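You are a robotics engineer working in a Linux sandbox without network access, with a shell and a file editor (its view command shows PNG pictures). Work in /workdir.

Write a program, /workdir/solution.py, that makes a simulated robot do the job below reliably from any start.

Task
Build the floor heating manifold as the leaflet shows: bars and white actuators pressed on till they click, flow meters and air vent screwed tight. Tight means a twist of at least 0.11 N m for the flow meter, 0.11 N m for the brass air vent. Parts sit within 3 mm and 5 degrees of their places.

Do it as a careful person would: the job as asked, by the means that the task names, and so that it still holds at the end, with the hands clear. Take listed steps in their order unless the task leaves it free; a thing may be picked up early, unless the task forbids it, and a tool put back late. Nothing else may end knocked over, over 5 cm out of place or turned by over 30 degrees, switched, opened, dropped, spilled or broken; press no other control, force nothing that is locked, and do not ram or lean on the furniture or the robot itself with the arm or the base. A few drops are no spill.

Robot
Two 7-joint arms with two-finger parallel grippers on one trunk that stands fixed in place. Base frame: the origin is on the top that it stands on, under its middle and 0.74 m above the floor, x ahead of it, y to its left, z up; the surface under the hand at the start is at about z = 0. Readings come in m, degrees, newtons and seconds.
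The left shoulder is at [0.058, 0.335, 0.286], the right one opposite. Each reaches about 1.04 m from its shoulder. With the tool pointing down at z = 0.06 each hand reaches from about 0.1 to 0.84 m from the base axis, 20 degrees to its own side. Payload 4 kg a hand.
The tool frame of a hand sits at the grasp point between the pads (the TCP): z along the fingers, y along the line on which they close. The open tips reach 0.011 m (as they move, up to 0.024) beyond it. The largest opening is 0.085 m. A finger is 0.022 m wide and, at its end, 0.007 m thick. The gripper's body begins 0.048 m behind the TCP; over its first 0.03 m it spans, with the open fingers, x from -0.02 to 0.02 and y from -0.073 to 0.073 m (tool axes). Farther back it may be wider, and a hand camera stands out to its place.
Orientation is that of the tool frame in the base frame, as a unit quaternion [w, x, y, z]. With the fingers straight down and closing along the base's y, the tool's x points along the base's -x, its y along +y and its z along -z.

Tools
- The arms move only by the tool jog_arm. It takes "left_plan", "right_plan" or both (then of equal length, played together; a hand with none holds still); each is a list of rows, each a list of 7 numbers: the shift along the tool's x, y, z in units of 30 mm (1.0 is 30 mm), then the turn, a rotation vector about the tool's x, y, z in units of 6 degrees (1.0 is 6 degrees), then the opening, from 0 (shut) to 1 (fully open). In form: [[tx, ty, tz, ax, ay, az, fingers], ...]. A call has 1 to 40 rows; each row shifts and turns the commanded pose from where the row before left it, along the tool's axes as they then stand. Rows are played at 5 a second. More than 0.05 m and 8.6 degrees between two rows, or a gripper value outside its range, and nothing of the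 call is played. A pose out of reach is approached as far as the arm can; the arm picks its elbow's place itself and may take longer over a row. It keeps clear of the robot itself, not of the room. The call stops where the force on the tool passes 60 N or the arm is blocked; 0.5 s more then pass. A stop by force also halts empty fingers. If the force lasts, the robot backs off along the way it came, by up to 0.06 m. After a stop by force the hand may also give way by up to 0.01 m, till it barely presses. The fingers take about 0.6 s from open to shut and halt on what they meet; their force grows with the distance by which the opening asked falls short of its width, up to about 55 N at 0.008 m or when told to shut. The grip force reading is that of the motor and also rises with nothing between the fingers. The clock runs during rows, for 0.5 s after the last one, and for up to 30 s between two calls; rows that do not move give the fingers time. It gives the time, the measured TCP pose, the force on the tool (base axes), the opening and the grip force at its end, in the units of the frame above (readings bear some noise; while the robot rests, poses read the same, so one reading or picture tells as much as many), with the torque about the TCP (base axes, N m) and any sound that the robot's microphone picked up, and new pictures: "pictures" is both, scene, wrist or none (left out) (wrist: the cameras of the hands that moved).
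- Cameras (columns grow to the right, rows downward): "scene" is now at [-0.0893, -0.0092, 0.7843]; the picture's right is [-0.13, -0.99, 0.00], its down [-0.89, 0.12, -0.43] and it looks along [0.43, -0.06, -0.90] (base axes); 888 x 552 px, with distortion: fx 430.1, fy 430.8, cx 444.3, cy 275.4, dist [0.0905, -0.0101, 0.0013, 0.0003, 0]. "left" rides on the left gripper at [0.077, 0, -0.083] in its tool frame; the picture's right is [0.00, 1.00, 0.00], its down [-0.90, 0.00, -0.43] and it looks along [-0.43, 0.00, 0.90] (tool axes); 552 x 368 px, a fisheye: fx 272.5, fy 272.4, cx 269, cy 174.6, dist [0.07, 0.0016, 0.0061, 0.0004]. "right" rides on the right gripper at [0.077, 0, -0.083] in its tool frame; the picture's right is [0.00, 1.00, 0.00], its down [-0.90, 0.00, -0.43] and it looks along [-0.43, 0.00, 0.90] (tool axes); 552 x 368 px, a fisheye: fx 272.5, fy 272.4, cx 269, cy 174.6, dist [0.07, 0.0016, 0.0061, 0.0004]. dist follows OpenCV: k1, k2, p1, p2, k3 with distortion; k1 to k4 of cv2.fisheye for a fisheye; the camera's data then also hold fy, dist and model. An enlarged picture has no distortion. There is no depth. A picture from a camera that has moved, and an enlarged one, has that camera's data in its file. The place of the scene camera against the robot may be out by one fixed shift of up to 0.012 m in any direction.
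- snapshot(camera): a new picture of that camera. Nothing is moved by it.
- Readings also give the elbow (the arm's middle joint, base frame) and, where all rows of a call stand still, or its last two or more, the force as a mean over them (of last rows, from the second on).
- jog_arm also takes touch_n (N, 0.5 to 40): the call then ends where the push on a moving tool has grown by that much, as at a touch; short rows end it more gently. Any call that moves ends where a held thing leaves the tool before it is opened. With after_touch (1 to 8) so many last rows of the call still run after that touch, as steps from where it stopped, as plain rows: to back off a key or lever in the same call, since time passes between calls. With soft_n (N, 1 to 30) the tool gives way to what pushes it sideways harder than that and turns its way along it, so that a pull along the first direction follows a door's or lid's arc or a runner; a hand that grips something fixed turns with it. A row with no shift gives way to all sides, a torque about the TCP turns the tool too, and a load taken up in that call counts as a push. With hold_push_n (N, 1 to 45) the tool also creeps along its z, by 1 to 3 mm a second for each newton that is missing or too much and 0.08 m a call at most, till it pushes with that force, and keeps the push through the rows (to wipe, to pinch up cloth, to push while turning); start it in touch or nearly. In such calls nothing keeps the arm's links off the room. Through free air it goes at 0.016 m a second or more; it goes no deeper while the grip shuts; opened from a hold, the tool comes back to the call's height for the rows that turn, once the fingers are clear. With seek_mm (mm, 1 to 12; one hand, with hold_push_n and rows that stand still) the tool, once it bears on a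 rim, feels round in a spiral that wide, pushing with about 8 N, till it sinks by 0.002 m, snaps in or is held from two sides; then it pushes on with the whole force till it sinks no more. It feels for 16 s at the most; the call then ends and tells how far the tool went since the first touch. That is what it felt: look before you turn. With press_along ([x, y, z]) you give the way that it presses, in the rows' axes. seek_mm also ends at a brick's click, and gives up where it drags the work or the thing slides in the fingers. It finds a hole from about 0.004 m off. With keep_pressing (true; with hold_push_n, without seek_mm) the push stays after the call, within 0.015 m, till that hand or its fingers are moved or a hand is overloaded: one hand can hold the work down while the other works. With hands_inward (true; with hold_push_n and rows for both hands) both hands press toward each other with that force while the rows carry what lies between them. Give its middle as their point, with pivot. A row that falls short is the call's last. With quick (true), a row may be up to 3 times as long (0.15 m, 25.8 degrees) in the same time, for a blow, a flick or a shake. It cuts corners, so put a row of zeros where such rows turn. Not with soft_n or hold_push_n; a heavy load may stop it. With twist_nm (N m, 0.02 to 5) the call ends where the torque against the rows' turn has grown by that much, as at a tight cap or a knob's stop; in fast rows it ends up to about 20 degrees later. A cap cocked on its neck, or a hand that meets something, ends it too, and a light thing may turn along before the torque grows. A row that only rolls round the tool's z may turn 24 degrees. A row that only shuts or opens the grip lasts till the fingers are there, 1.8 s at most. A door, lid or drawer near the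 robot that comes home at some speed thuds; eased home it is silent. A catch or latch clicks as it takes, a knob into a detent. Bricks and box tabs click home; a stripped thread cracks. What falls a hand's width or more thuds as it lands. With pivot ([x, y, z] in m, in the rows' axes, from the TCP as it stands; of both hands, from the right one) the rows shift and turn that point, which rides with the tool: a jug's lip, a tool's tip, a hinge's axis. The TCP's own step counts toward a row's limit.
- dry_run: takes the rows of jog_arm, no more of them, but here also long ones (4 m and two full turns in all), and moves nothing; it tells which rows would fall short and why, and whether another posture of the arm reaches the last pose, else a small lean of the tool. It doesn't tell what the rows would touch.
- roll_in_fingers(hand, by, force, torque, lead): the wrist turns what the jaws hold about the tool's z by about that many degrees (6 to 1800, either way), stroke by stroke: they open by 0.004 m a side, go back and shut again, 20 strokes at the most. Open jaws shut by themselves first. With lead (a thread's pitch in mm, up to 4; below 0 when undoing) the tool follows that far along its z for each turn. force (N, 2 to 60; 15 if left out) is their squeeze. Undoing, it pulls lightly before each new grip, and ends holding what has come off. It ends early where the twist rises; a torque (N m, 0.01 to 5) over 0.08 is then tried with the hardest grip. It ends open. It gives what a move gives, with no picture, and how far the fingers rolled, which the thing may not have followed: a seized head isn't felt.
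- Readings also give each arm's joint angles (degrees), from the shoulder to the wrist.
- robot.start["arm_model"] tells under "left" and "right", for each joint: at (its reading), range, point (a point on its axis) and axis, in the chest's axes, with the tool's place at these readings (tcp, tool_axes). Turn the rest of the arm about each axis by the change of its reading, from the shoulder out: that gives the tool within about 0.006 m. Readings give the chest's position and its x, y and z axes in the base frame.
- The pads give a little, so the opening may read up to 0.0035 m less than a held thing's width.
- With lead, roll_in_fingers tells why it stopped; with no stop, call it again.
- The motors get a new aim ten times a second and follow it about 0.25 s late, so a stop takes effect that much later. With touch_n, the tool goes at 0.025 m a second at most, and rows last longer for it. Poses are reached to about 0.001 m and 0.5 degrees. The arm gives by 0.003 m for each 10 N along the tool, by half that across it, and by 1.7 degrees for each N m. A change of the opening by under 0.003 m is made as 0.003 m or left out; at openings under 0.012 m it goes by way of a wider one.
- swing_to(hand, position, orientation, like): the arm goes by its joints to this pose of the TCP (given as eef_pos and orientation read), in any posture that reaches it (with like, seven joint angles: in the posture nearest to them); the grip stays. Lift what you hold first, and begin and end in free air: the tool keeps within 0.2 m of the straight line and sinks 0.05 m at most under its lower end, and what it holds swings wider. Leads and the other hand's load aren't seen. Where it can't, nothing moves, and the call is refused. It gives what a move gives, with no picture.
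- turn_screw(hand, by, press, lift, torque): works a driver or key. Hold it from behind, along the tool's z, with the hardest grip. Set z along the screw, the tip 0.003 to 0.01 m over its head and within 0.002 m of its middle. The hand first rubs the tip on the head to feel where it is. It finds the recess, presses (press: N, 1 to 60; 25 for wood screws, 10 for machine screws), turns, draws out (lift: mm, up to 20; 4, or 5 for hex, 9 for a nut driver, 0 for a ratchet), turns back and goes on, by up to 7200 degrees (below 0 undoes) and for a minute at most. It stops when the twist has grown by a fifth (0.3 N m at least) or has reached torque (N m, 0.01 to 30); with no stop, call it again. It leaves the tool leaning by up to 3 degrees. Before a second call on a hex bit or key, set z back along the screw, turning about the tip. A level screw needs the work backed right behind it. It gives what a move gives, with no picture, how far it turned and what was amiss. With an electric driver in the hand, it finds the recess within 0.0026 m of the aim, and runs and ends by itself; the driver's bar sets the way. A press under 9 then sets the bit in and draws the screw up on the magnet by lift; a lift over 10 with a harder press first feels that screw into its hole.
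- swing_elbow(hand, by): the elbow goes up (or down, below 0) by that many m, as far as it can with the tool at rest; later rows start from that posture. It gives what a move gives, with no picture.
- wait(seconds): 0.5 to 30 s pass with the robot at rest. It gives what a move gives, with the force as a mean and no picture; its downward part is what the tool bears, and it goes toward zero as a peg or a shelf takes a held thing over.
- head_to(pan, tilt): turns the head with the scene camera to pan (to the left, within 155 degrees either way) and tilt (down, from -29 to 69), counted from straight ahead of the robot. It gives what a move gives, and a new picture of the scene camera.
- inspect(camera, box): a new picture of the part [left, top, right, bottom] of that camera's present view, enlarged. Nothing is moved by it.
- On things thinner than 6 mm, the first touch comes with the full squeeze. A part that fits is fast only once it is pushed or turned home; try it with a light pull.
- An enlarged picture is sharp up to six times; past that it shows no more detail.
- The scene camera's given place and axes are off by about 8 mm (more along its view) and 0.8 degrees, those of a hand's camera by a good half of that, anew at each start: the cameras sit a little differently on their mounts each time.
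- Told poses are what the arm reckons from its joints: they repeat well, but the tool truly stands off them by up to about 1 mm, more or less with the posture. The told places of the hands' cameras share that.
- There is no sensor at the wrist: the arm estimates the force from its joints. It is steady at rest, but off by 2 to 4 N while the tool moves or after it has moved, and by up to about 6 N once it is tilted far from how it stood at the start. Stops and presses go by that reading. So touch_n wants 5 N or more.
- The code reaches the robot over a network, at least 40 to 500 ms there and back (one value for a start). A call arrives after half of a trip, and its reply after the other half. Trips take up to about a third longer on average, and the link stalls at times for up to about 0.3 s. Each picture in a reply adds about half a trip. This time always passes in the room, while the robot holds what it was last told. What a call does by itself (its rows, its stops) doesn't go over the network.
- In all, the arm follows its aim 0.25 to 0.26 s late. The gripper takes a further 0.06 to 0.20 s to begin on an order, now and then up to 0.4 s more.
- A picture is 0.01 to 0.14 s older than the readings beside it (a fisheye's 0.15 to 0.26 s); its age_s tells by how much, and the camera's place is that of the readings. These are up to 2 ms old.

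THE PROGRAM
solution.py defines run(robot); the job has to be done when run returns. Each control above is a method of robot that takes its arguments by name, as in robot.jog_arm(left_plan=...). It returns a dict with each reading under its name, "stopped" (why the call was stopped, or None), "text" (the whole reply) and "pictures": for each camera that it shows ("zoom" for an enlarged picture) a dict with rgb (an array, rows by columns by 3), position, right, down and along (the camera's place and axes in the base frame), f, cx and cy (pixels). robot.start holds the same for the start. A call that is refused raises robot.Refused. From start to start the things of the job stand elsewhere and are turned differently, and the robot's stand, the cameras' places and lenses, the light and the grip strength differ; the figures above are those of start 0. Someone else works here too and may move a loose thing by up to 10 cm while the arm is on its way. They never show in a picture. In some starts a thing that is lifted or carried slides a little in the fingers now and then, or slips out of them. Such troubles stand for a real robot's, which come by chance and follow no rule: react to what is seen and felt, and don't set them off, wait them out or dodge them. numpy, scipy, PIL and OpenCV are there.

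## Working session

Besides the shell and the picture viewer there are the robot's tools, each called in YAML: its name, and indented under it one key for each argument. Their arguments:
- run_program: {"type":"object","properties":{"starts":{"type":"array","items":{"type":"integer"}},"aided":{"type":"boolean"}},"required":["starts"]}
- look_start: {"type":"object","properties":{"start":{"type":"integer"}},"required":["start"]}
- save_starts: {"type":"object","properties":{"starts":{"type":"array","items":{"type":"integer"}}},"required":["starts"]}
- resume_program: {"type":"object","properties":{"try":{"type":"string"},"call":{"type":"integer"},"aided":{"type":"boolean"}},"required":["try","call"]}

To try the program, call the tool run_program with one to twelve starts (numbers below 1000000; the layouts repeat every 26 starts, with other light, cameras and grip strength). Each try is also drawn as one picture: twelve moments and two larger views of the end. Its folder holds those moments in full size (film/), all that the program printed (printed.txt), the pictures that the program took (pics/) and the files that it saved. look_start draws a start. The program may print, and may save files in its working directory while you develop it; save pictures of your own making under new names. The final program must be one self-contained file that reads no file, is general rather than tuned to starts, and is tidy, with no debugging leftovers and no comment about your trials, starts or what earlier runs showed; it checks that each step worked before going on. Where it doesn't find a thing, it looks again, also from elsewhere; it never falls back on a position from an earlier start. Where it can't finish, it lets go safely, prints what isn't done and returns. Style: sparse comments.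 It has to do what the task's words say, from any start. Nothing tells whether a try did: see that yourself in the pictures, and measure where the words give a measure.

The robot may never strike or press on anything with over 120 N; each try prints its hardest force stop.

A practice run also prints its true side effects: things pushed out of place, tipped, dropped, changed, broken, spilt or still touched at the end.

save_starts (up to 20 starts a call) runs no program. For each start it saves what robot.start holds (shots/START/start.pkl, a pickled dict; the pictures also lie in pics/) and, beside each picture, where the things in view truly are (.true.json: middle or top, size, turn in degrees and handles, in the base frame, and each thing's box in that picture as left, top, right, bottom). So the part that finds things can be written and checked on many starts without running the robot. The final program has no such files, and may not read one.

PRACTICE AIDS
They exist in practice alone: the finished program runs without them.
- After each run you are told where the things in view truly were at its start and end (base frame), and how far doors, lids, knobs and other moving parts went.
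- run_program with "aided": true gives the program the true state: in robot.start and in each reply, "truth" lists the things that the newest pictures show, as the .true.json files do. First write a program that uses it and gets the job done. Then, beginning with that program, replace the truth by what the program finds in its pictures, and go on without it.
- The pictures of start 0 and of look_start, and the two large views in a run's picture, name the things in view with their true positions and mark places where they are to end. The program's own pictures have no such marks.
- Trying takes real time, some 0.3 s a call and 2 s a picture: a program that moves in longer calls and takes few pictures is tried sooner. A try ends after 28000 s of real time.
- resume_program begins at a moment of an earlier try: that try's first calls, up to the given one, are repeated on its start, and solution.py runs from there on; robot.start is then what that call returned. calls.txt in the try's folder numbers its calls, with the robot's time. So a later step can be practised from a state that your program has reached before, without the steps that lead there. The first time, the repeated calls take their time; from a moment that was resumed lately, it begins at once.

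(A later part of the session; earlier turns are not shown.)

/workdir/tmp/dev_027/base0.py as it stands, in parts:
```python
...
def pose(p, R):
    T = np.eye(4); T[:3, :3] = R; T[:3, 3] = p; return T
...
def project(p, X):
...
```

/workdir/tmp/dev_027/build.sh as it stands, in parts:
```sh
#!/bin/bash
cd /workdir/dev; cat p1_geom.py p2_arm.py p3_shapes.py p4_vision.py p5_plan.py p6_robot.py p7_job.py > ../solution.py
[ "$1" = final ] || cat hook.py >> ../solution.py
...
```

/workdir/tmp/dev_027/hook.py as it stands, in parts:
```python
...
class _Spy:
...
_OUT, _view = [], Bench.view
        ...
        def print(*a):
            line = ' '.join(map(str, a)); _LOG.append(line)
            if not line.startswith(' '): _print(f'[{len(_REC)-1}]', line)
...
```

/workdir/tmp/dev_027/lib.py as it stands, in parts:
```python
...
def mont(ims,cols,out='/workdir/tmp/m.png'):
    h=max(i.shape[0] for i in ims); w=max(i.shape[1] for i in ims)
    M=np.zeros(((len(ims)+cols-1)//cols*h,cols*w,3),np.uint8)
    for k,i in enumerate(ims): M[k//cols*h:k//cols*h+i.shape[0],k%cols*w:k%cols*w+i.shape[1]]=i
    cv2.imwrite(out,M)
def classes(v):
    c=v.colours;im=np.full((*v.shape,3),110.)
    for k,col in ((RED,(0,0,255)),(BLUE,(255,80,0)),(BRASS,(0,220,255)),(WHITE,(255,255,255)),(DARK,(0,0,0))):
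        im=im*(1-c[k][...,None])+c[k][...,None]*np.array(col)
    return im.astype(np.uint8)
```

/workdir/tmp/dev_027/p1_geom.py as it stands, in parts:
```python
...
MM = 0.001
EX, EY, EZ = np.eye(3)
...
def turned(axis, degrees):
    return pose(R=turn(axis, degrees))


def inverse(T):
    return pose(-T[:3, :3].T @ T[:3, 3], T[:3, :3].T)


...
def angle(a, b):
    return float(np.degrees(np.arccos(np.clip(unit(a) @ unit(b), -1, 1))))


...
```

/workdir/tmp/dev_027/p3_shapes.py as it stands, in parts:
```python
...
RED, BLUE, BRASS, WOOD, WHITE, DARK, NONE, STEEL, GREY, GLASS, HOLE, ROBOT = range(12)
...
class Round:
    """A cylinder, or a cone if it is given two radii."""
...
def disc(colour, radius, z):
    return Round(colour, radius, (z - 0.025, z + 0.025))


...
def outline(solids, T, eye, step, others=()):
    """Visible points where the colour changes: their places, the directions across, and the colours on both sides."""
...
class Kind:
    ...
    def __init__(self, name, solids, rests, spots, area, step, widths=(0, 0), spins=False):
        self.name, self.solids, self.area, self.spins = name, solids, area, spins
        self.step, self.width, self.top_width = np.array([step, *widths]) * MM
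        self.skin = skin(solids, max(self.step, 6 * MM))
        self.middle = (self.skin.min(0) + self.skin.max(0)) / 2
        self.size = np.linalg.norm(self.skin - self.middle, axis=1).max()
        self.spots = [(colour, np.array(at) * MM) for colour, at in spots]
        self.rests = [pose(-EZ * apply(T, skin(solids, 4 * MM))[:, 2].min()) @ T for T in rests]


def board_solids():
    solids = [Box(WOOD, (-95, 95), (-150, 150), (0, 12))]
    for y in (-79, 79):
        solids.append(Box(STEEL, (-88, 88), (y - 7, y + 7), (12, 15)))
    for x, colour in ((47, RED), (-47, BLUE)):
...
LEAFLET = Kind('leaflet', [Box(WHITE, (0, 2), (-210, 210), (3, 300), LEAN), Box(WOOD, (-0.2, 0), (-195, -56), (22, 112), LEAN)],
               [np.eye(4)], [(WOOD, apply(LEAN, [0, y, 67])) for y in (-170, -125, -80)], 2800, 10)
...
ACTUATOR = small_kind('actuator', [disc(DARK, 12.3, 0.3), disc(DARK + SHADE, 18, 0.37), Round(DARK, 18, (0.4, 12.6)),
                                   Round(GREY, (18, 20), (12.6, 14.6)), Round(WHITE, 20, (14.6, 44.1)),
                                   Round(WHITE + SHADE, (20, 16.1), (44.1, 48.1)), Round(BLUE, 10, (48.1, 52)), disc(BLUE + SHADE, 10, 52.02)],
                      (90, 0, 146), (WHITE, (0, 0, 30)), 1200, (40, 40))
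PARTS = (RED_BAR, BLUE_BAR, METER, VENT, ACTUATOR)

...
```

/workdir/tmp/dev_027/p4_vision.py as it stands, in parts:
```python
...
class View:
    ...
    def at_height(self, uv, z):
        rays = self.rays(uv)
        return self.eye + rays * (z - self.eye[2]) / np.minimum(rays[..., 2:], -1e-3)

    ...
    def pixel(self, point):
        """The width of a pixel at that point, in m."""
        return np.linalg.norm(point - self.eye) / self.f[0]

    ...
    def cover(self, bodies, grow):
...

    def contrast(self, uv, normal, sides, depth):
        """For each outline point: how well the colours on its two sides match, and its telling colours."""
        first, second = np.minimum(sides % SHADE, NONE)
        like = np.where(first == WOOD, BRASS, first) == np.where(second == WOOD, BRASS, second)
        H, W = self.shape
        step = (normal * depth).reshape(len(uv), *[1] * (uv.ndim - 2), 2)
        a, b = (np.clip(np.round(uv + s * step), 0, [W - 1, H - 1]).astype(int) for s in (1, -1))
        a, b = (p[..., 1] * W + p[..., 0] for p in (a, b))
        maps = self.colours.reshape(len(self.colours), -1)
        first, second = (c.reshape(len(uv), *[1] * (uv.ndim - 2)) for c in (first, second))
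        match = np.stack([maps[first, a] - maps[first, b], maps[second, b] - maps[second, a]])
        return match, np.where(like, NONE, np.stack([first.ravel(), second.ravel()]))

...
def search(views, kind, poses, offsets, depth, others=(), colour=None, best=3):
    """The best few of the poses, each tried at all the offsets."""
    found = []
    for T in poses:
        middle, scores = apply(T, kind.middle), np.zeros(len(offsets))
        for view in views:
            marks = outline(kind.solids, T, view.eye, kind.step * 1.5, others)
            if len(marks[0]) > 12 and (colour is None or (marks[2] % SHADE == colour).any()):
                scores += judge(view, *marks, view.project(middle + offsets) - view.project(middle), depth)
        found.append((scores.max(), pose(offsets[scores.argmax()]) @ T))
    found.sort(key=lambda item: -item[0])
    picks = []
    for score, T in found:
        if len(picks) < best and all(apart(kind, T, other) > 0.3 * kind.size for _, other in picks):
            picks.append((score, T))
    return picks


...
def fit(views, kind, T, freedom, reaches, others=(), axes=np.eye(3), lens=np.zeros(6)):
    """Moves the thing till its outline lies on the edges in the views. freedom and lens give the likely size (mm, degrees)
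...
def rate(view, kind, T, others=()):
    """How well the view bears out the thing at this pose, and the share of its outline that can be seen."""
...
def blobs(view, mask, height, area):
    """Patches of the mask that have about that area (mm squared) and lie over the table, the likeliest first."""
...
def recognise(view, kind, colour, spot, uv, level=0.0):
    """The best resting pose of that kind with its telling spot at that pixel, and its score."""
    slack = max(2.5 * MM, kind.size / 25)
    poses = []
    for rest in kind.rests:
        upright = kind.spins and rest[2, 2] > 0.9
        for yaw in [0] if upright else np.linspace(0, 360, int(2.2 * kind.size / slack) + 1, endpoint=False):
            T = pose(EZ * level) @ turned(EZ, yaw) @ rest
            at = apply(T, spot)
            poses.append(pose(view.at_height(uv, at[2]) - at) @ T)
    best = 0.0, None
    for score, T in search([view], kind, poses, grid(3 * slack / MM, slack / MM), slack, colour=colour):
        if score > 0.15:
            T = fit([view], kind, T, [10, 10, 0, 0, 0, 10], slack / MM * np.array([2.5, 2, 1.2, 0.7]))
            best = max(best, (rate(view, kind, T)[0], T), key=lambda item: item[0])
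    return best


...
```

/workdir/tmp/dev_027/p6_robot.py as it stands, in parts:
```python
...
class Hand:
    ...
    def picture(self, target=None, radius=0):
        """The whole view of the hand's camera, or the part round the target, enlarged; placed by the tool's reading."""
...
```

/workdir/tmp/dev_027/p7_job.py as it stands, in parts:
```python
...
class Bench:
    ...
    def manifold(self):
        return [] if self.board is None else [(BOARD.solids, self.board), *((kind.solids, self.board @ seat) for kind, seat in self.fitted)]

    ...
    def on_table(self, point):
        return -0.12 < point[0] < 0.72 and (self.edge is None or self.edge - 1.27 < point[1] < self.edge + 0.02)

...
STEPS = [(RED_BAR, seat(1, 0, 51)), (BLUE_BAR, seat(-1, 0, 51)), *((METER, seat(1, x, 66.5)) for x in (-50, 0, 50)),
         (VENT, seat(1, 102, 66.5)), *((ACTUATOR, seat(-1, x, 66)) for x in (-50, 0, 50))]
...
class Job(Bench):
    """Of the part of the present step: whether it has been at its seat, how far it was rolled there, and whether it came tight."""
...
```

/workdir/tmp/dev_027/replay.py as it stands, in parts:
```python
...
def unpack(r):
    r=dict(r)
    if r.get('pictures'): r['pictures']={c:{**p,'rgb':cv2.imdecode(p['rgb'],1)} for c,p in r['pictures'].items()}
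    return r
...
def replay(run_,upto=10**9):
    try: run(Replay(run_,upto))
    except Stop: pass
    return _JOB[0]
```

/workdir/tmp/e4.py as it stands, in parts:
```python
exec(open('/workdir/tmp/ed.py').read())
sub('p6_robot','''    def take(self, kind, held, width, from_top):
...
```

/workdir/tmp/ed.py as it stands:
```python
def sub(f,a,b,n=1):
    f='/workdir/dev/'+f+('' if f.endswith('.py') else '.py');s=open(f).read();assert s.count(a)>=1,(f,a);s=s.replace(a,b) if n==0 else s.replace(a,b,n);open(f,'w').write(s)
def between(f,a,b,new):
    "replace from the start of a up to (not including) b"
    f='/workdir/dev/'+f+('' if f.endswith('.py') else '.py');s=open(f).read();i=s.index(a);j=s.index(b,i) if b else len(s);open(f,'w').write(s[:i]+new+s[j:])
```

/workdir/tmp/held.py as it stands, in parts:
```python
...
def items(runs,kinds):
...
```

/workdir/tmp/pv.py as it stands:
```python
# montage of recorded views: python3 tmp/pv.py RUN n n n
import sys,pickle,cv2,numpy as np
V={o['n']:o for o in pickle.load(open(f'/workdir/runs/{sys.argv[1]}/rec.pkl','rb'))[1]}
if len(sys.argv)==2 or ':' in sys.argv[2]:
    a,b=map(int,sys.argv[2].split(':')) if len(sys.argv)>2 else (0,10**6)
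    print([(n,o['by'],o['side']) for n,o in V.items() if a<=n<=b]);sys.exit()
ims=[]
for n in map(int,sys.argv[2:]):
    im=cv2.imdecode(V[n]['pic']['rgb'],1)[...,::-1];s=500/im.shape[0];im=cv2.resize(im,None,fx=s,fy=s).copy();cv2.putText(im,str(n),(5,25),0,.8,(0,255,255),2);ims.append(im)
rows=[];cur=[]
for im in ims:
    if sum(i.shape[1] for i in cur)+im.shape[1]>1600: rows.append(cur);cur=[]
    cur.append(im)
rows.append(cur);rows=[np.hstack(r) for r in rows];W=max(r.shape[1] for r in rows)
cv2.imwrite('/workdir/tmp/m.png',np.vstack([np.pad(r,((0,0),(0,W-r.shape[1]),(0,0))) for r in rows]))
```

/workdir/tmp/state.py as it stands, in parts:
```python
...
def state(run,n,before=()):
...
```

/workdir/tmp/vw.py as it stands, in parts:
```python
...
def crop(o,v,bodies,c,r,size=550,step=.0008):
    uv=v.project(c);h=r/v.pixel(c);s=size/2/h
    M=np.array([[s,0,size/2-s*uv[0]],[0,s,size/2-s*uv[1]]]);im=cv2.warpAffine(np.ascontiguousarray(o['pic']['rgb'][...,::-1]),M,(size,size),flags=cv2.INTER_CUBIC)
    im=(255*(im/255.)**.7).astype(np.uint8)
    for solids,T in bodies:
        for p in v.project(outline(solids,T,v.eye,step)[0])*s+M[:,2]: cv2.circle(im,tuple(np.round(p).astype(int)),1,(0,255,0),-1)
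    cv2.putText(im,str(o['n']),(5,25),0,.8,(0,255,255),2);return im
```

```bash
cd /workdir; L=runs/029_start5006/log.txt; n=$(grep -n '^actuator: the actuator slipped' $L | cut -d: -f1); sed -n "$n,\$p" $L | grep -v 'travel\|refit_board\|observe $' | cut -c1-150 | awk 'NR<45 {print} {a[NR]=$0} END {print "....."; for(i=NR-32;i<NR-12;i++) print a[i]}'
```

```text
actuator: the actuator slipped out of the fingers
        actuator 0.72 close [ 350.8 -242.2   20. ] err [-0.2 -0.2  0. ] tilt 90.0/90
  [402] 1270s cpu 0.8 confirm actuator 0.34 at [ 352.6 -248.8   20. ] -> 0.72
  [409] 1282s cpu 0.3 approach actuator err [-0.7  0.2  0. ] tilt 90.0/90 F [-0.2  1.1  2.3]
  [411] 1287s cpu 1.7 grip right w 39.6 p [12.   0.  10.1] axis [-57.3  -0.    0. ]
  [414] 1290s cpu 0.4 check_held right w 39.6 p [11.9 -0.4 10.2] axis [-57.3  -0.1   0.3] score 0.54 err [-1.1 -0.3  0.6] tilt 90.2/90
  [418] 1302s cpu 0.4 check_held right w 39.6 p [11.7 -0.2  8.8] axis [-57.2  -0.    3.3] score 0.48 err [0.4 0.9 0.6] tilt 33.1/33
  [424] 1311s cpu 1.3 check_held right w 39.6 p [11.2 -0.1  9.4] axis [-57.2   0.9   3.4] score 0.41 err [-0.1  1.8  0.6] tilt 33.2/33
  [430] 1325s cpu 6.4 hand_over left w 40.0 p [-0.   0.  51.1] axis [  0.   -0.  -57.3] at [ 340.7 -202.7  138.3]
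  [433] 1330s cpu 0.3 check_held left w 40.0 p [-0.6  0.3 52.2] axis [  0.3  -0.4 -57.3] score 0.65 err [0.  0.6 0.7] tilt 0.5/1
  [435] 1331s cpu 0.3 check_held left w 40.0 p [-0.7  0.3 52.3] axis [  0.3  -0.5 -57.3] score 0.60 err [-1.2  0.9  0.3] tilt 0.1/0
      [437] jog_arm stopped in row 6 (left hand): the force on the tool changed by as much as was asked; the commanded pose now lies on the row's line
  [437] 1335s cpu 1.0 set_on left over seat [ 0.3 -0.3  2.1] F [-3.1  1.1  1.4] q [ 54.  18.   0. 126.   0.  35.  37.]
      [438] jog_arm heard: snap
  [439] 1339s cpu 0.0 press True z 65.9 F [-2.9  0.   1.5]
  [441] 1342s cpu 11.4 build ======== actuator DONE rolled 0
        actuator 0.43  [ 228.2 -270.2   20. ] err [-3.8 -1.2  0. ] tilt 90.0/90
        actuator 0.79 close [ 231.1 -269.5   20. ] err [-0.9 -0.5 -0. ] tilt 90.0/90
  [447] 1357s cpu 0.7 confirm actuator 0.43 at [ 228.2 -270.2   20. ] -> 0.79
  [457] 1381s cpu 0.3 approach actuator err [-0.7  0.1 -0. ] tilt 90.0/90 F [-2.4 -0.8  1.8]
  [459] 1386s cpu 1.5 grip left w 39.6 p [12.  -0.  10.1] axis [-57.3   0.    0. ]
  [462] 1388s cpu 0.4 check_held left w 39.6 p [12.3  0.1  9.9] axis [-57.3  -0.5   0.2] score 0.59 err [-0.4  0.4  1.2] tilt 90.3/90
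  [465] 1398s cpu 0.4 check_held left w 39.6 p [12.3  0.1 10. ] axis [-57.3  -0.6   0.4] score 0.48 err [-0.6  1.3  0. ] tilt 60.1/60
  [470] 1405s cpu 1.6 check_held left w 39.6 p [12.5  0.2  9.6] axis [-57.3  -0.   -0.2] score 0.50 err [-0.6  1.4  0.2] tilt 59.7/60
  [477] 1423s cpu 7.0 hand_over right w 40.0 p [-0.  -0.  51.1] axis [  0.    0.  -57.3] at [ 341.1 -272.4  119.9]
  [481] 1430s cpu 0.4 check_held right w 39.6 p [-0.6 -0.4 50.4] axis [  0.8   0.2 -57.3] score 0.51 err [-0.1  0.2  0.2] tilt 0.9/1
  [483] 1432s cpu 0.3 check_held right w 39.6 p [-0.5 -0.5 50.3] axis [  0.8   0.2 -57.3] score 0.51 err [-0.5  0.6 -0.2] tilt 0.2/0
      [485] jog_arm stopped in row 6 (right hand): the force on the tool changed by as much as was asked; the commanded pose now lies on the row's lin
  [485] 1436s cpu 1.2 set_on right over seat [0.2 0.1 1.6] F [-0.5  0.3  3.9] q [ 46.  29. -23. 111.  17.  43. -19.]
      [486] jog_arm heard: snap
  [487] 1439s cpu 0.0 press True z 66.3 F [-1.1 -0.2  2.8]
  [489] 1442s cpu 12.4 build ======== actuator DONE rolled 0
  [510] 1494s cpu 1.7 examine actuator at [113.9 281.1  30. ] NONE
  [534] 1559s cpu 18.5 examine actuator at [ 650.6 -194.5   30. ] NONE
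  [547] 1609s cpu 1.3 examine actuator at [ 356.9 -140.    30. ] NONE
  [560] build FAILED no actuator is to be found
actuator: no actuator is to be found
  [578] 1679s cpu 0.9 confirm actuator 0.25 at [ -36.4 -578.1   20. ] NONE
  [613] 1771s cpu 17.5 examine actuator at [ 652.8 -192.7   30. ] NONE
  [629] 1825s cpu 4.7 confirm actuator 0.26 at [-43.6  83.7  27.2] NONE
  [647] 1884s cpu 16.3 examine actuator at [ 31.4 387.1  30. ] NONE
  [678] build FAILED no actuator is to be found
actuator: no actuator is to be found
  [703] 2005s cpu 0.7 examine actuator at [ 709.6 -611.8   30. ] NONE
.....
actuator: no actuator is to be found
  [882] 2438s cpu 8.1 examine actuator at [ 75.8 426.4  30. ] NONE
  [930] 2540s cpu 19.1 examine actuator at [ 666.2 -188.5   30. ] NONE
  [963] build FAILED no actuator is to be found
actuator: no actuator is to be found
  [989] 2676s cpu 5.3 examine actuator at [ 76.4 426.2  30. ] NONE
  [1049] 2818s cpu 18.8 examine actuator at [ 665.  -189.5   30. ] NONE
  [1078] 2895s cpu 1.5 examine actuator at [ 363.4 -126.9   30. ] NONE
  [1103] 2955s cpu 15.2 examine actuator at [   8.6 -287.2   30. ] NONE
  [1124] build FAILED no actuator is to be found
actuator: no actuator is to be found
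  [1177] 3125s cpu 22.9 examine actuator at [ 667.4 -188.8   30. ] NONE
  [1198] 3197s cpu 8.4 confirm actuator 0.27 at [-45.4  88.7  27.2] NONE
  [1216] 3257s cpu 7.4 examine actuator at [ 32.4 388.4  30. ] NONE
  [1248] build FAILED no actuator is to be found
actuator: no actuator is to be found
  [1283] 3411s cpu 6.6 examine actuator at [  38.6 -123.5   30. ] NONE
  [1293] 3430s cpu 7.0 examine actuator at [  59.1 -239.9   30. ] score 0.44 [-233.5 -219.7   24.4] err [-11.1   3.9  -1.6] tilt 143.8/180
  [1302] 3461s cpu 0.3 approach actuator err [-6.3  1.  -1.6] tilt 143.8/180 F [0.4 1.8 2.3]
  [1304] 3466s cpu 12.3 grip right w 40.9 p [-12.   -0.   15.6] axis [57.3 -0.   0. ]
```

```bash
cd /workdir; L=runs/029_start5006/log.txt; grep -v 'travel\|refit_board\|observe $' $L | cut -c1-160 | sed -n '/^  \[37[0-9]\]/,/^actuator: the actuator slipped/p' | tail -9; echo; grep -v 'travel\|refit_board\|observe $' $L | tail -14 | cut -c1-160; OPENBLAS_NUM_THREADS=1 python3 tmp/pv.py 029_start5006 388:560 | cut -c1-1500
```

```text
      [375] roll_in_fingers fingers rolled: 393.0 stopped: the twist at the wrist rose to the torque asked for
  [375] 1210s cpu 0.1 tighten [341.4 -76.7 123.4] q [ 41.  39. -23.  91.  16.  55.  35.]
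  [377] 1213s cpu 12.3 build ======== air vent DONE rolled 1113.0
        actuator 0.80 close [  77.6 -190.6   20. ] err [-0.4  1.4  0. ] tilt 90.0/90
  [379] 1216s cpu 0.8 confirm actuator 0.41 at [  74.5 -192.4   20. ] -> 0.80
  [388] 1236s cpu 0.3 approach actuator err [0.1 1.2 0. ] tilt 90.0/90 F [-2.4 -0.4  1.2]
  [390] 1241s cpu 1.4 grip left w 39.6 p [12.   0.  10.1] axis [-57.3  -0.    0. ]
  [391] build FAILED the actuator slipped out of the fingers
actuator: the actuator slipped out of the fingers

  [1304] 3466s cpu 12.3 grip right w 40.9 p [-12.   -0.   15.6] axis [57.3 -0.   0. ]
  [1307] 3468s cpu 0.4 check_held right w 40.9 p [-15.5  -0.2  11.8] axis [50.6 -0.3 26.8] score 0.38 err [ 3.1 -2.7 -0.9] tilt 169.5/179
  [1320] 3513s cpu 0.4 check_held right w 39.2 p [-12.2  -0.3   5.6] axis [45.8  0.4 34.5] score 0.61 err [-1.2  0.3 -0.8] tilt 68.0/68
  [1331] 3532s cpu 1.3 check_held right w 39.2 p [-12.1  -0.7   5.5] axis [45.8  0.9 34.4] score 0.61 err [-0.3  0.4  0.2] tilt 67.9/68
  [1341] 3554s cpu 12.2 hand_over left w 39.2 p [-0.  -0.  57.1] axis [  0.    0.  -57.3] at [243.1 313.3 118.6]
  [1346] 3564s cpu 0.4 check_held left w 39.2 p [-0.5 -0.  57.3] axis [  0.5   0.1 -57.3] score 0.65 err [-0.3  0.9  0.6] tilt 0.4/0
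  [1348] 3566s cpu 0.3 check_held left w 39.2 p [-0.4 -0.1 57.2] axis [  0.4   0.2 -57.3] score 0.65 err [-1.1  0.6  0.7] tilt 0.2/0
      [1350] jog_arm stopped in row 5 (left hand): the force on the tool changed by as much as was asked; the commanded pose now lies on the row's line, as far 
  [1350] 3570s cpu 1.3 set_on left over seat [0.2 0.1 1.8] F [-2.8 -2.   1.5] q [ 43.  29. -26. 110.  17.  45.  42.]
      [1351] jog_arm heard: snap
  [1352] 3574s cpu 0.0 press True z 66.8 F [-2.9 -1.7  2. ]
  [1354] 3576s cpu 42.8 build ======== actuator DONE rolled 0
The manifold is built.
calls 1355 cpu 531 wall 5022
[(388, 'approach', 'left'), (400, 'look_over', 'right'), (402, 'confirm', 'right'), (407, 'approach', 'right'), (409, 'approach', 'right'), (414, 'check_held', 'right'), (418, 'check_held', 'right'), (423, 'hand_over', 'left'), (424, 'check_held', 'right'), (433, 'check_held', 'left'), (435, 'check_held', 'left'), (443, 'look_over', None), (447, 'confirm', 'right'), (455, 'approach', 'left'), (457, 'approach', 'left'), (462, 'check_held', 'left'), (465, 'check_held', 'left'), (469, 'hand_over', 'right'), (470, 'check_held', 'left'), (481, 'check_held', 'right'), (483, 'check_held', 'right'), (491, 'look_over', None), (493, 'look_over', 'left'), (496, 'look_over', 'right'), (499, 'look_over', 'left'), (503, 'examine', 'left'), (506, 'examine', 'left'), (510, 'examine', 'left'), (516, 'look_over', 'right'), (523, 'look_over', 'left'), (528, 'look_over', 'right'), (530, 'examine', 'right'), (532, 'examine', 'right'), (534, 'examine', 'right'), (539, 'look_over', 'left'), (543, 'examine', 'right'), (545, 'examine', 'right'), (547, 'examine', 'right'), (550, 'look_over', 'right'), (556, 'look_over', 'left'), (559, 'look_over', None), (560, 'look_over', None)]
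```

```bash
cd /workdir; OPENBLAS_NUM_THREADS=1 python3 tmp/pv.py 029_start5006 400 499 556 491 1289 1291 1293 2>&1 | tail -1;  OPENBLAS_NUM_THREADS=1 python3 tmp/pv.py 029_start5006 1270:1305
```

```text
KeyError: 1289
[(1273, 'examine', 'right'), (1278, 'examine', 'right'), (1283, 'examine', 'right'), (1288, 'examine', 'right'), (1291, 'examine', 'right'), (1293, 'examine', 'right'), (1300, 'approach', 'right'), (1302, 'approach', 'right')]
```

```bash
cd /workdir; OPENBLAS_NUM_THREADS=1 python3 tmp/pv.py 029_start5006 400 499 556 491 1288 1291 1293 2>&1 | tail -1
```

```text
(no output)
```

View /workdir/tmp/m.png

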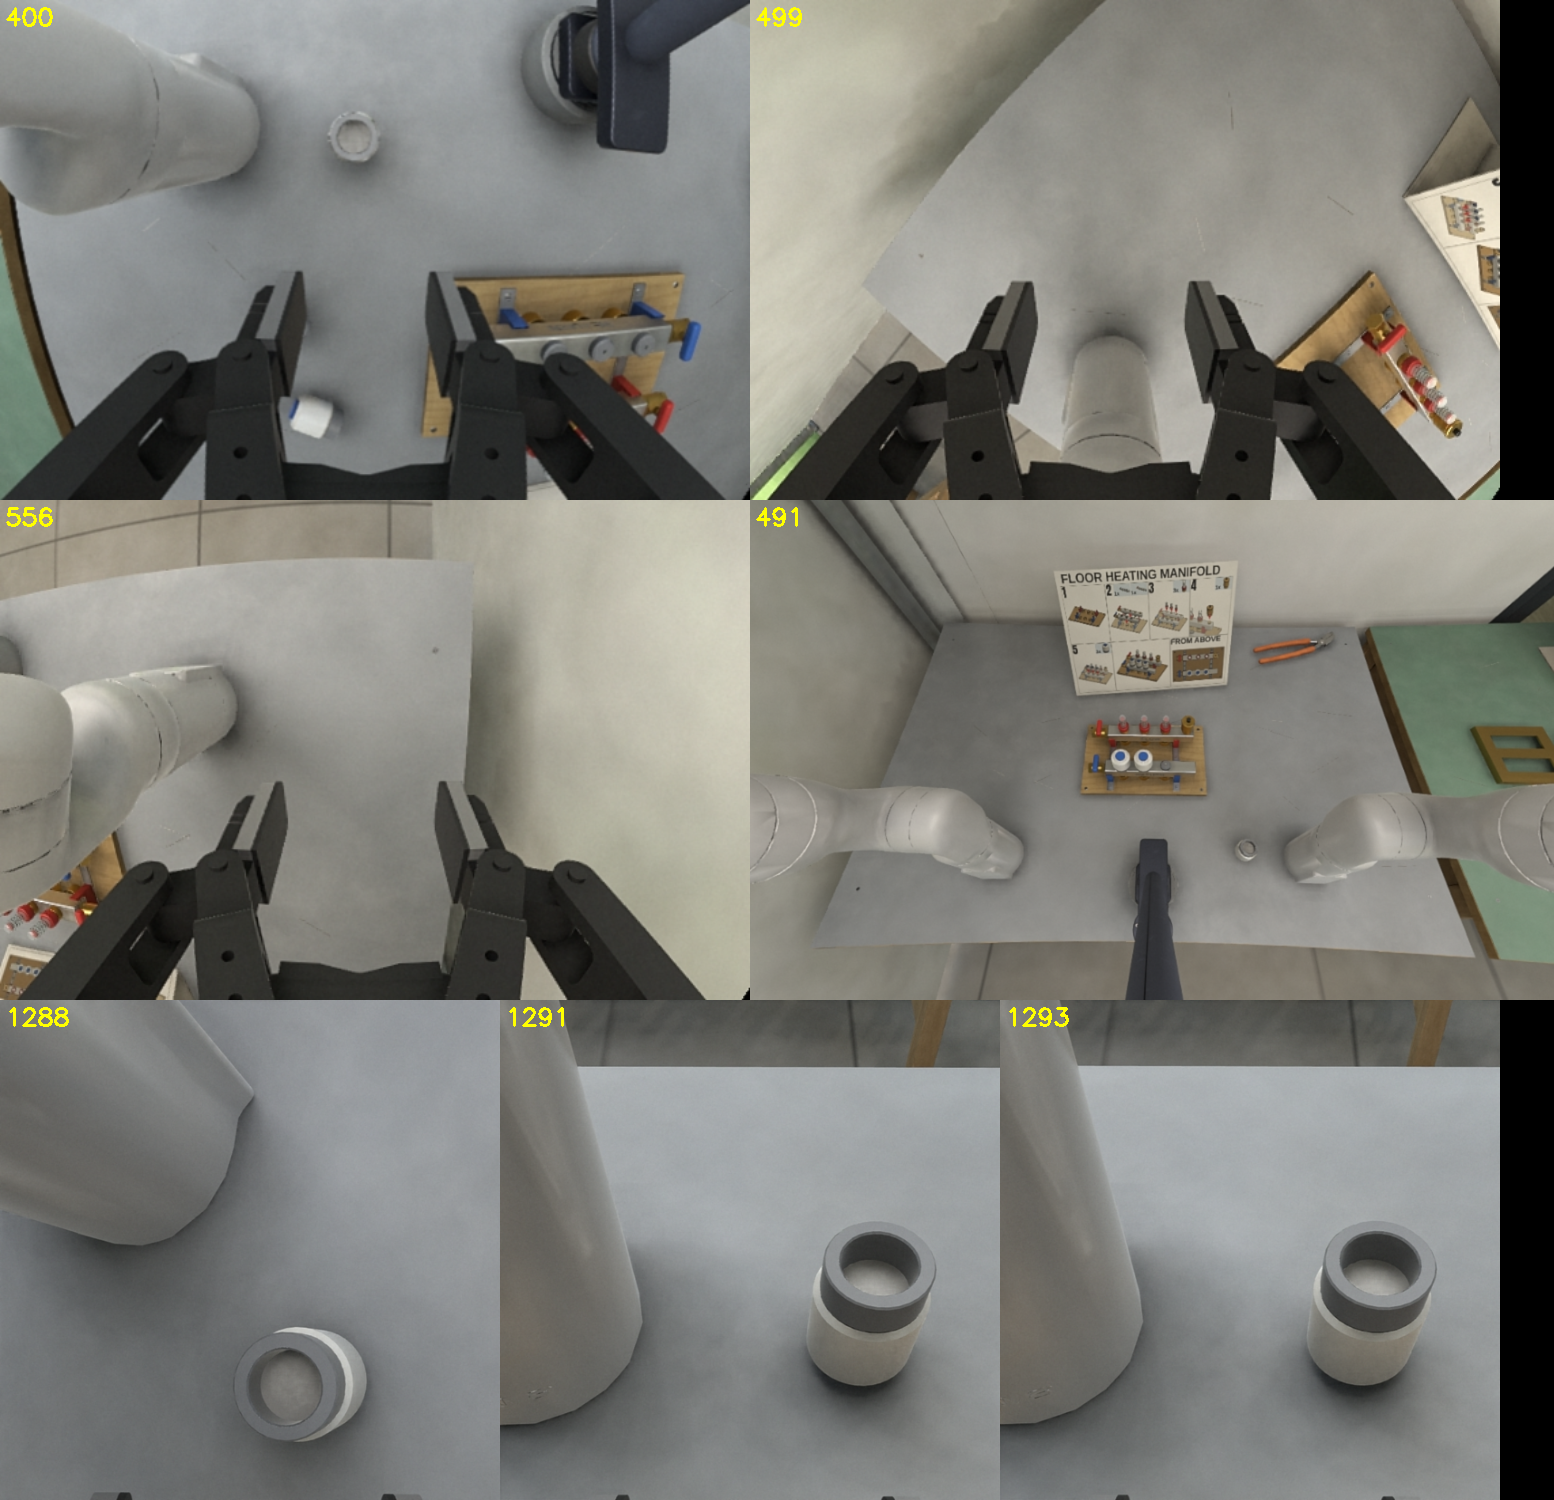

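```bash
cd /workdir; cat > tmp/t_ups.py <<'E'
exec(open('/workdir/dev/replay.py').read())
KINDS={k.name:k for k in PARTS}
def load(run):
    rec,V=pickle.load(open(f'/workdir/runs/{run}/rec.pkl','rb'));return rec,{o['n']:o for o in V}
def restore(rec,o):
    class R: pass
    R.start=unpack(rec[0][2]);R.Refused=Refused
    j=Job(R);j.board,j.leaflet,j.fitted=o['board'],o['leaflet'],STEPS[:o['fitted']]
    for r in rec[1:o['n']+1]:
        if not isinstance(r[2],str): j.link.state.update({k:v for k,v in r[2].items() if k!='pictures'})
    for h in j.hands: d=o['hands'][h.side];h.correction,h.kind,h.held=d['correction'],KINDS.get(d['kind']),d['held']
    p=dict(o['pic']);p['rgb']=cv2.imdecode(p['rgb'],1);hand=([h for h in j.hands if h.side==o['side']]+[None])[0]
    if hand: hand.picture=lambda *a:dict(p,position=(o['T']@inverse(hand.correction))[:3,3])
    else: j.link.call=lambda *a,**k:{'pictures':{'scene':p}}
    v=_view(j,hand);v.T=o['T'].copy();return j,v
if __name__=='__main__':
    rec,V=load('029_start5006');t=[t for t in V[1293]['truth'] if t['tilt']>170][0];print(t)
    T=pose(t['centre'])@turned(EY,180)@pose(-ACTUATOR.middle);ims=[]
    for n,o in V.items():
        if n<391 or n>1302: continue
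        if n>600 and n<1280: continue
        j,v=restore(rec,o);s,sh=rate(v,ACTUATOR,T)
        if sh>.5:
            F=fit([v],ACTUATOR,T,[3,3,0,0,0,0],[5,3,2,1.2]);print(n,o['by'],f'px {v.pixel(T[:3,3])*1000:.2f} lean {angle(v.eye-T[:3,3],EZ):.0f} score {rate(v,ACTUATOR,F)[0]:.2f}',(F-T)[:3,3]*1000)
            u=v.project(np.array(t['centre']));r=int(.05/v.pixel(T[:3,3]));crop=lambda im:cv2.resize(cv2.getRectSubPix(im,(2*r,2*r),tuple(u)),(190,190))
            ims.append(np.vstack([crop(np.ascontiguousarray(v.picture[...,::-1])),crop(classes(v))]))
    mont(ims,8)
E
OPENBLAS_NUM_THREADS=1 python3 tmp/t_ups.py
```

```text
{'name': 'valve actuator', 'centre': [0.072, -0.199, 0.026], 'size': [0.04, 0.04, 0.052], 'yaw': -142.0, 'tilt': 180, 'foot_top_z': [0.0, 0.052]}
400 look_over px 1.02 lean 3 score 0.33 [-0.8  0.3  0. ]
443 look_over px 2.05 lean 19 score 0.27 [-2.8  0.2  0. ]
491 look_over px 2.05 lean 19 score 0.29 [-2.6  0.   0. ]
493 look_over px 1.73 lean 42 score 0.30 [-0.9  1.6  0. ]
496 look_over px 1.76 lean 43 score 0.31 [0.8 1.3 0. ]
516 look_over px 1.29 lean 8 score 0.22 [-1.1 -1.5  0. ]
539 look_over px 3.04 lean 65 score 0.28 [-1.4 -0.4  0. ]
559 look_over px 2.05 lean 19 score 0.27 [-2.9  0.1  0. ]
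560 look_over px 2.05 lean 19 score 0.27 [-2.8  0.1  0. ]
561 look_over px 2.05 lean 19 score 0.27 [-2.8  0.1  0. ]
568 look_over px 1.77 lean 44 score 0.27 [0.8 1.5 0. ]
592 look_over px 1.29 lean 8 score 0.21 [-0.9 -0.1  0. ]
1283 examine px 0.38 lean 52 score 0.31 [-0.1 -0.5  0. ]
1288 examine px 0.30 lean 17 score 0.45 [ 0.5 -0.   0. ]
1291 examine px 0.31 lean 42 score 0.29 [ 0.1 -0.3  0. ]
1293 examine px 0.31 lean 42 score 0.30 [ 0.1 -0.1  0. ]
1300 approach px 0.25 lean 72 score 0.41 [ 0.3 -0.6  0. ]
1302 approach px 0.26 lean 84 score 0.36 [ 0.2 -0.5  0. ]
```

View /workdir/tmp/m.png

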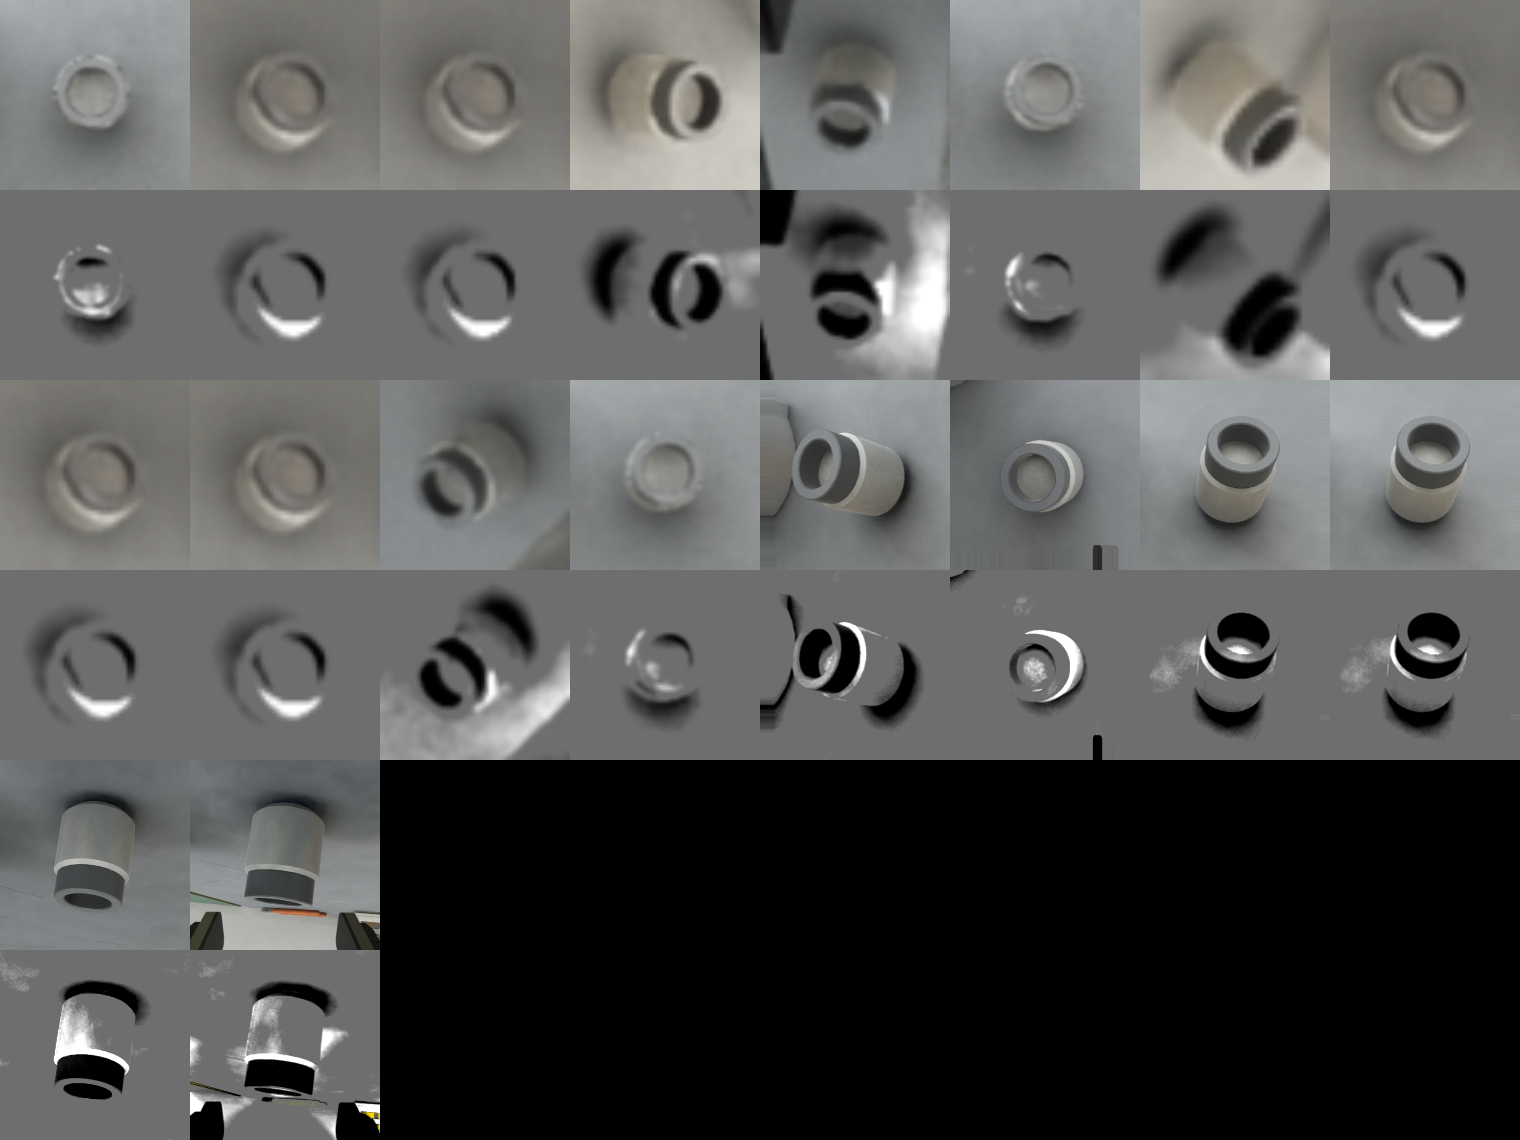

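```bash
cd /workdir; cat > tmp/e6.py <<'E'
exec(open('/workdir/tmp/ed.py').read())
sub('p3_shapes','''        self.name, self.solids, self.area, self.spins = name, solids, area, spins
''','''        self.name, self.solids, self.upturned, self.area, self.spins = name, solids, solids, area, spins
''')
sub('p3_shapes','''for T in rests]

''','''for T in rests]

    def looks(self, T):
        """Its solids, in the colours that they show at this pose under light from above."""
        return self.upturned if T[2, 2] < -0.93 else self.solids

''')
sub('p3_shapes','''                      (90, 0, 146), (WHITE, (0, 0, 30)), 1200, (40, 40))
''','''                      (90, 0, 146, 180), (WHITE, (0, 0, 30)), 1200, (40, 40))
ACTUATOR.upturned = [disc(HOLE, 12.3, 0.3), disc(GREY, 18, 0.37), Round(DARK, 18, (0.4, 12.6)), Round(WHITE, (18, 20), (12.6, 14.6)),
                     Round(GLASS, 20, (14.6, 44.1)), Round(GLASS, (20, 16.1), (44.1, 48.1))]
''')
sub('p4_vision','outline(kind.solids, T,','outline(kind.looks(T), T,',0)
sub('p4_vision','upright = kind.spins and rest[2, 2] > 0.9','upright = kind.spins and abs(rest[2, 2]) > 0.9')
sub('p4_vision','''    def contrast(self, uv''','''    def relief(self, hidden):
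        """Compact patches that are rich in sharp edges, unlike the bare table and its soft shadows."""
        pixel = self.pixel(self.at_height(np.array(self.shape[::-1]) / 2, 0))
        fine, gaps, thin = (cv2.getStructuringElement(cv2.MORPH_ELLIPSE, (2 * round(max(1, r * MM / pixel)) + 1,) * 2) for r in (1, 11, 9))
        edges = (cv2.morphologyEx(self.log[..., 1], cv2.MORPH_GRADIENT, fine) > 0.06) & ~hidden
        filled = cv2.morphologyEx(edges.astype(np.uint8), cv2.MORPH_CLOSE, gaps) & ~hidden
        return cv2.morphologyEx(filled, cv2.MORPH_OPEN, thin) > 0

    def contrast(self, uv''')
E
python3 tmp/e6.py; cat > tmp/t_ups2.py <<'E'
exec(open('/workdir/tmp/t_ups.py').read().split("if __name__")[0])
rec,V=load('029_start5006');t=[t for t in V[1293]['truth'] if t['tilt']>170][0]
T=pose(t['centre'])@turned(EY,180)@pose(-ACTUATOR.middle);ims=[]
for n in (400,443,493,496,516,539,592,1283,1288,1291,1300,1302):
    o=V[n];j,v=restore(rec,o);j.edge=.63
    F=fit([v],ACTUATOR,T,[3,3,0,0,0,0],[5,3,2,1.2])
    hid=v.cover([*v.robot,(LEAFLET.solids,j.leaflet),*j.manifold()],5*MM);t0=time.time();m=v.relief(hid);dt=time.time()-t0
    b=blobs(v,m,.03,1200);b=[p for p in v.at_height(b,.03) if j.on_table(p) and p[0]>0]
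    print(n,o['by'],f'score {rate(v,ACTUATOR,F)[0]:.2f} {dt:.2f}s',[((p-t['centre'])[:2]*1000).round().tolist() for p in b])
    im=np.ascontiguousarray(v.picture[...,::-1]);im[m]=im[m]//2+np.uint8([0,0,120]);im[hid]//=2;ims.append(cv2.resize(im,None,fx=260/im.shape[0],fy=260/im.shape[0]))
mont(ims,4)
E
OPENBLAS_NUM_THREADS=1 python3 tmp/t_ups2.py
```

```text
400 look_over score 0.25 0.00s [[-1.0, -2.0], [213.0, -384.0]]
443 look_over score 0.33 0.00s [[-5.0, 3.0], [147.0, -55.0], [555.0, 836.0]]
493 look_over score 0.44 0.00s [[6.0, 8.0]]
496 look_over score 0.44 0.00s [[138.0, -422.0]]
516 look_over score 0.29 0.00s [[2.0, -2.0]]
539 look_over score 0.33 0.00s [[591.0, 840.0], [537.0, 364.0], [597.0, 354.0], [446.0, 432.0]]
592 look_over score 0.29 0.00s [[1.0, -2.0]]
1283 examine score 0.73 0.05s [[3.0, 12.0]]
1288 examine score 0.58 0.06s [[1.0, 3.0]]
1291 examine score 0.58 0.05s [[5.0, -1.0]]
1300 approach score 0.82 0.09s [[44.0, -20.0], [236.0, -225.0]]
1302 approach score 0.76 0.06s [[-2.0, -14.0]]
```

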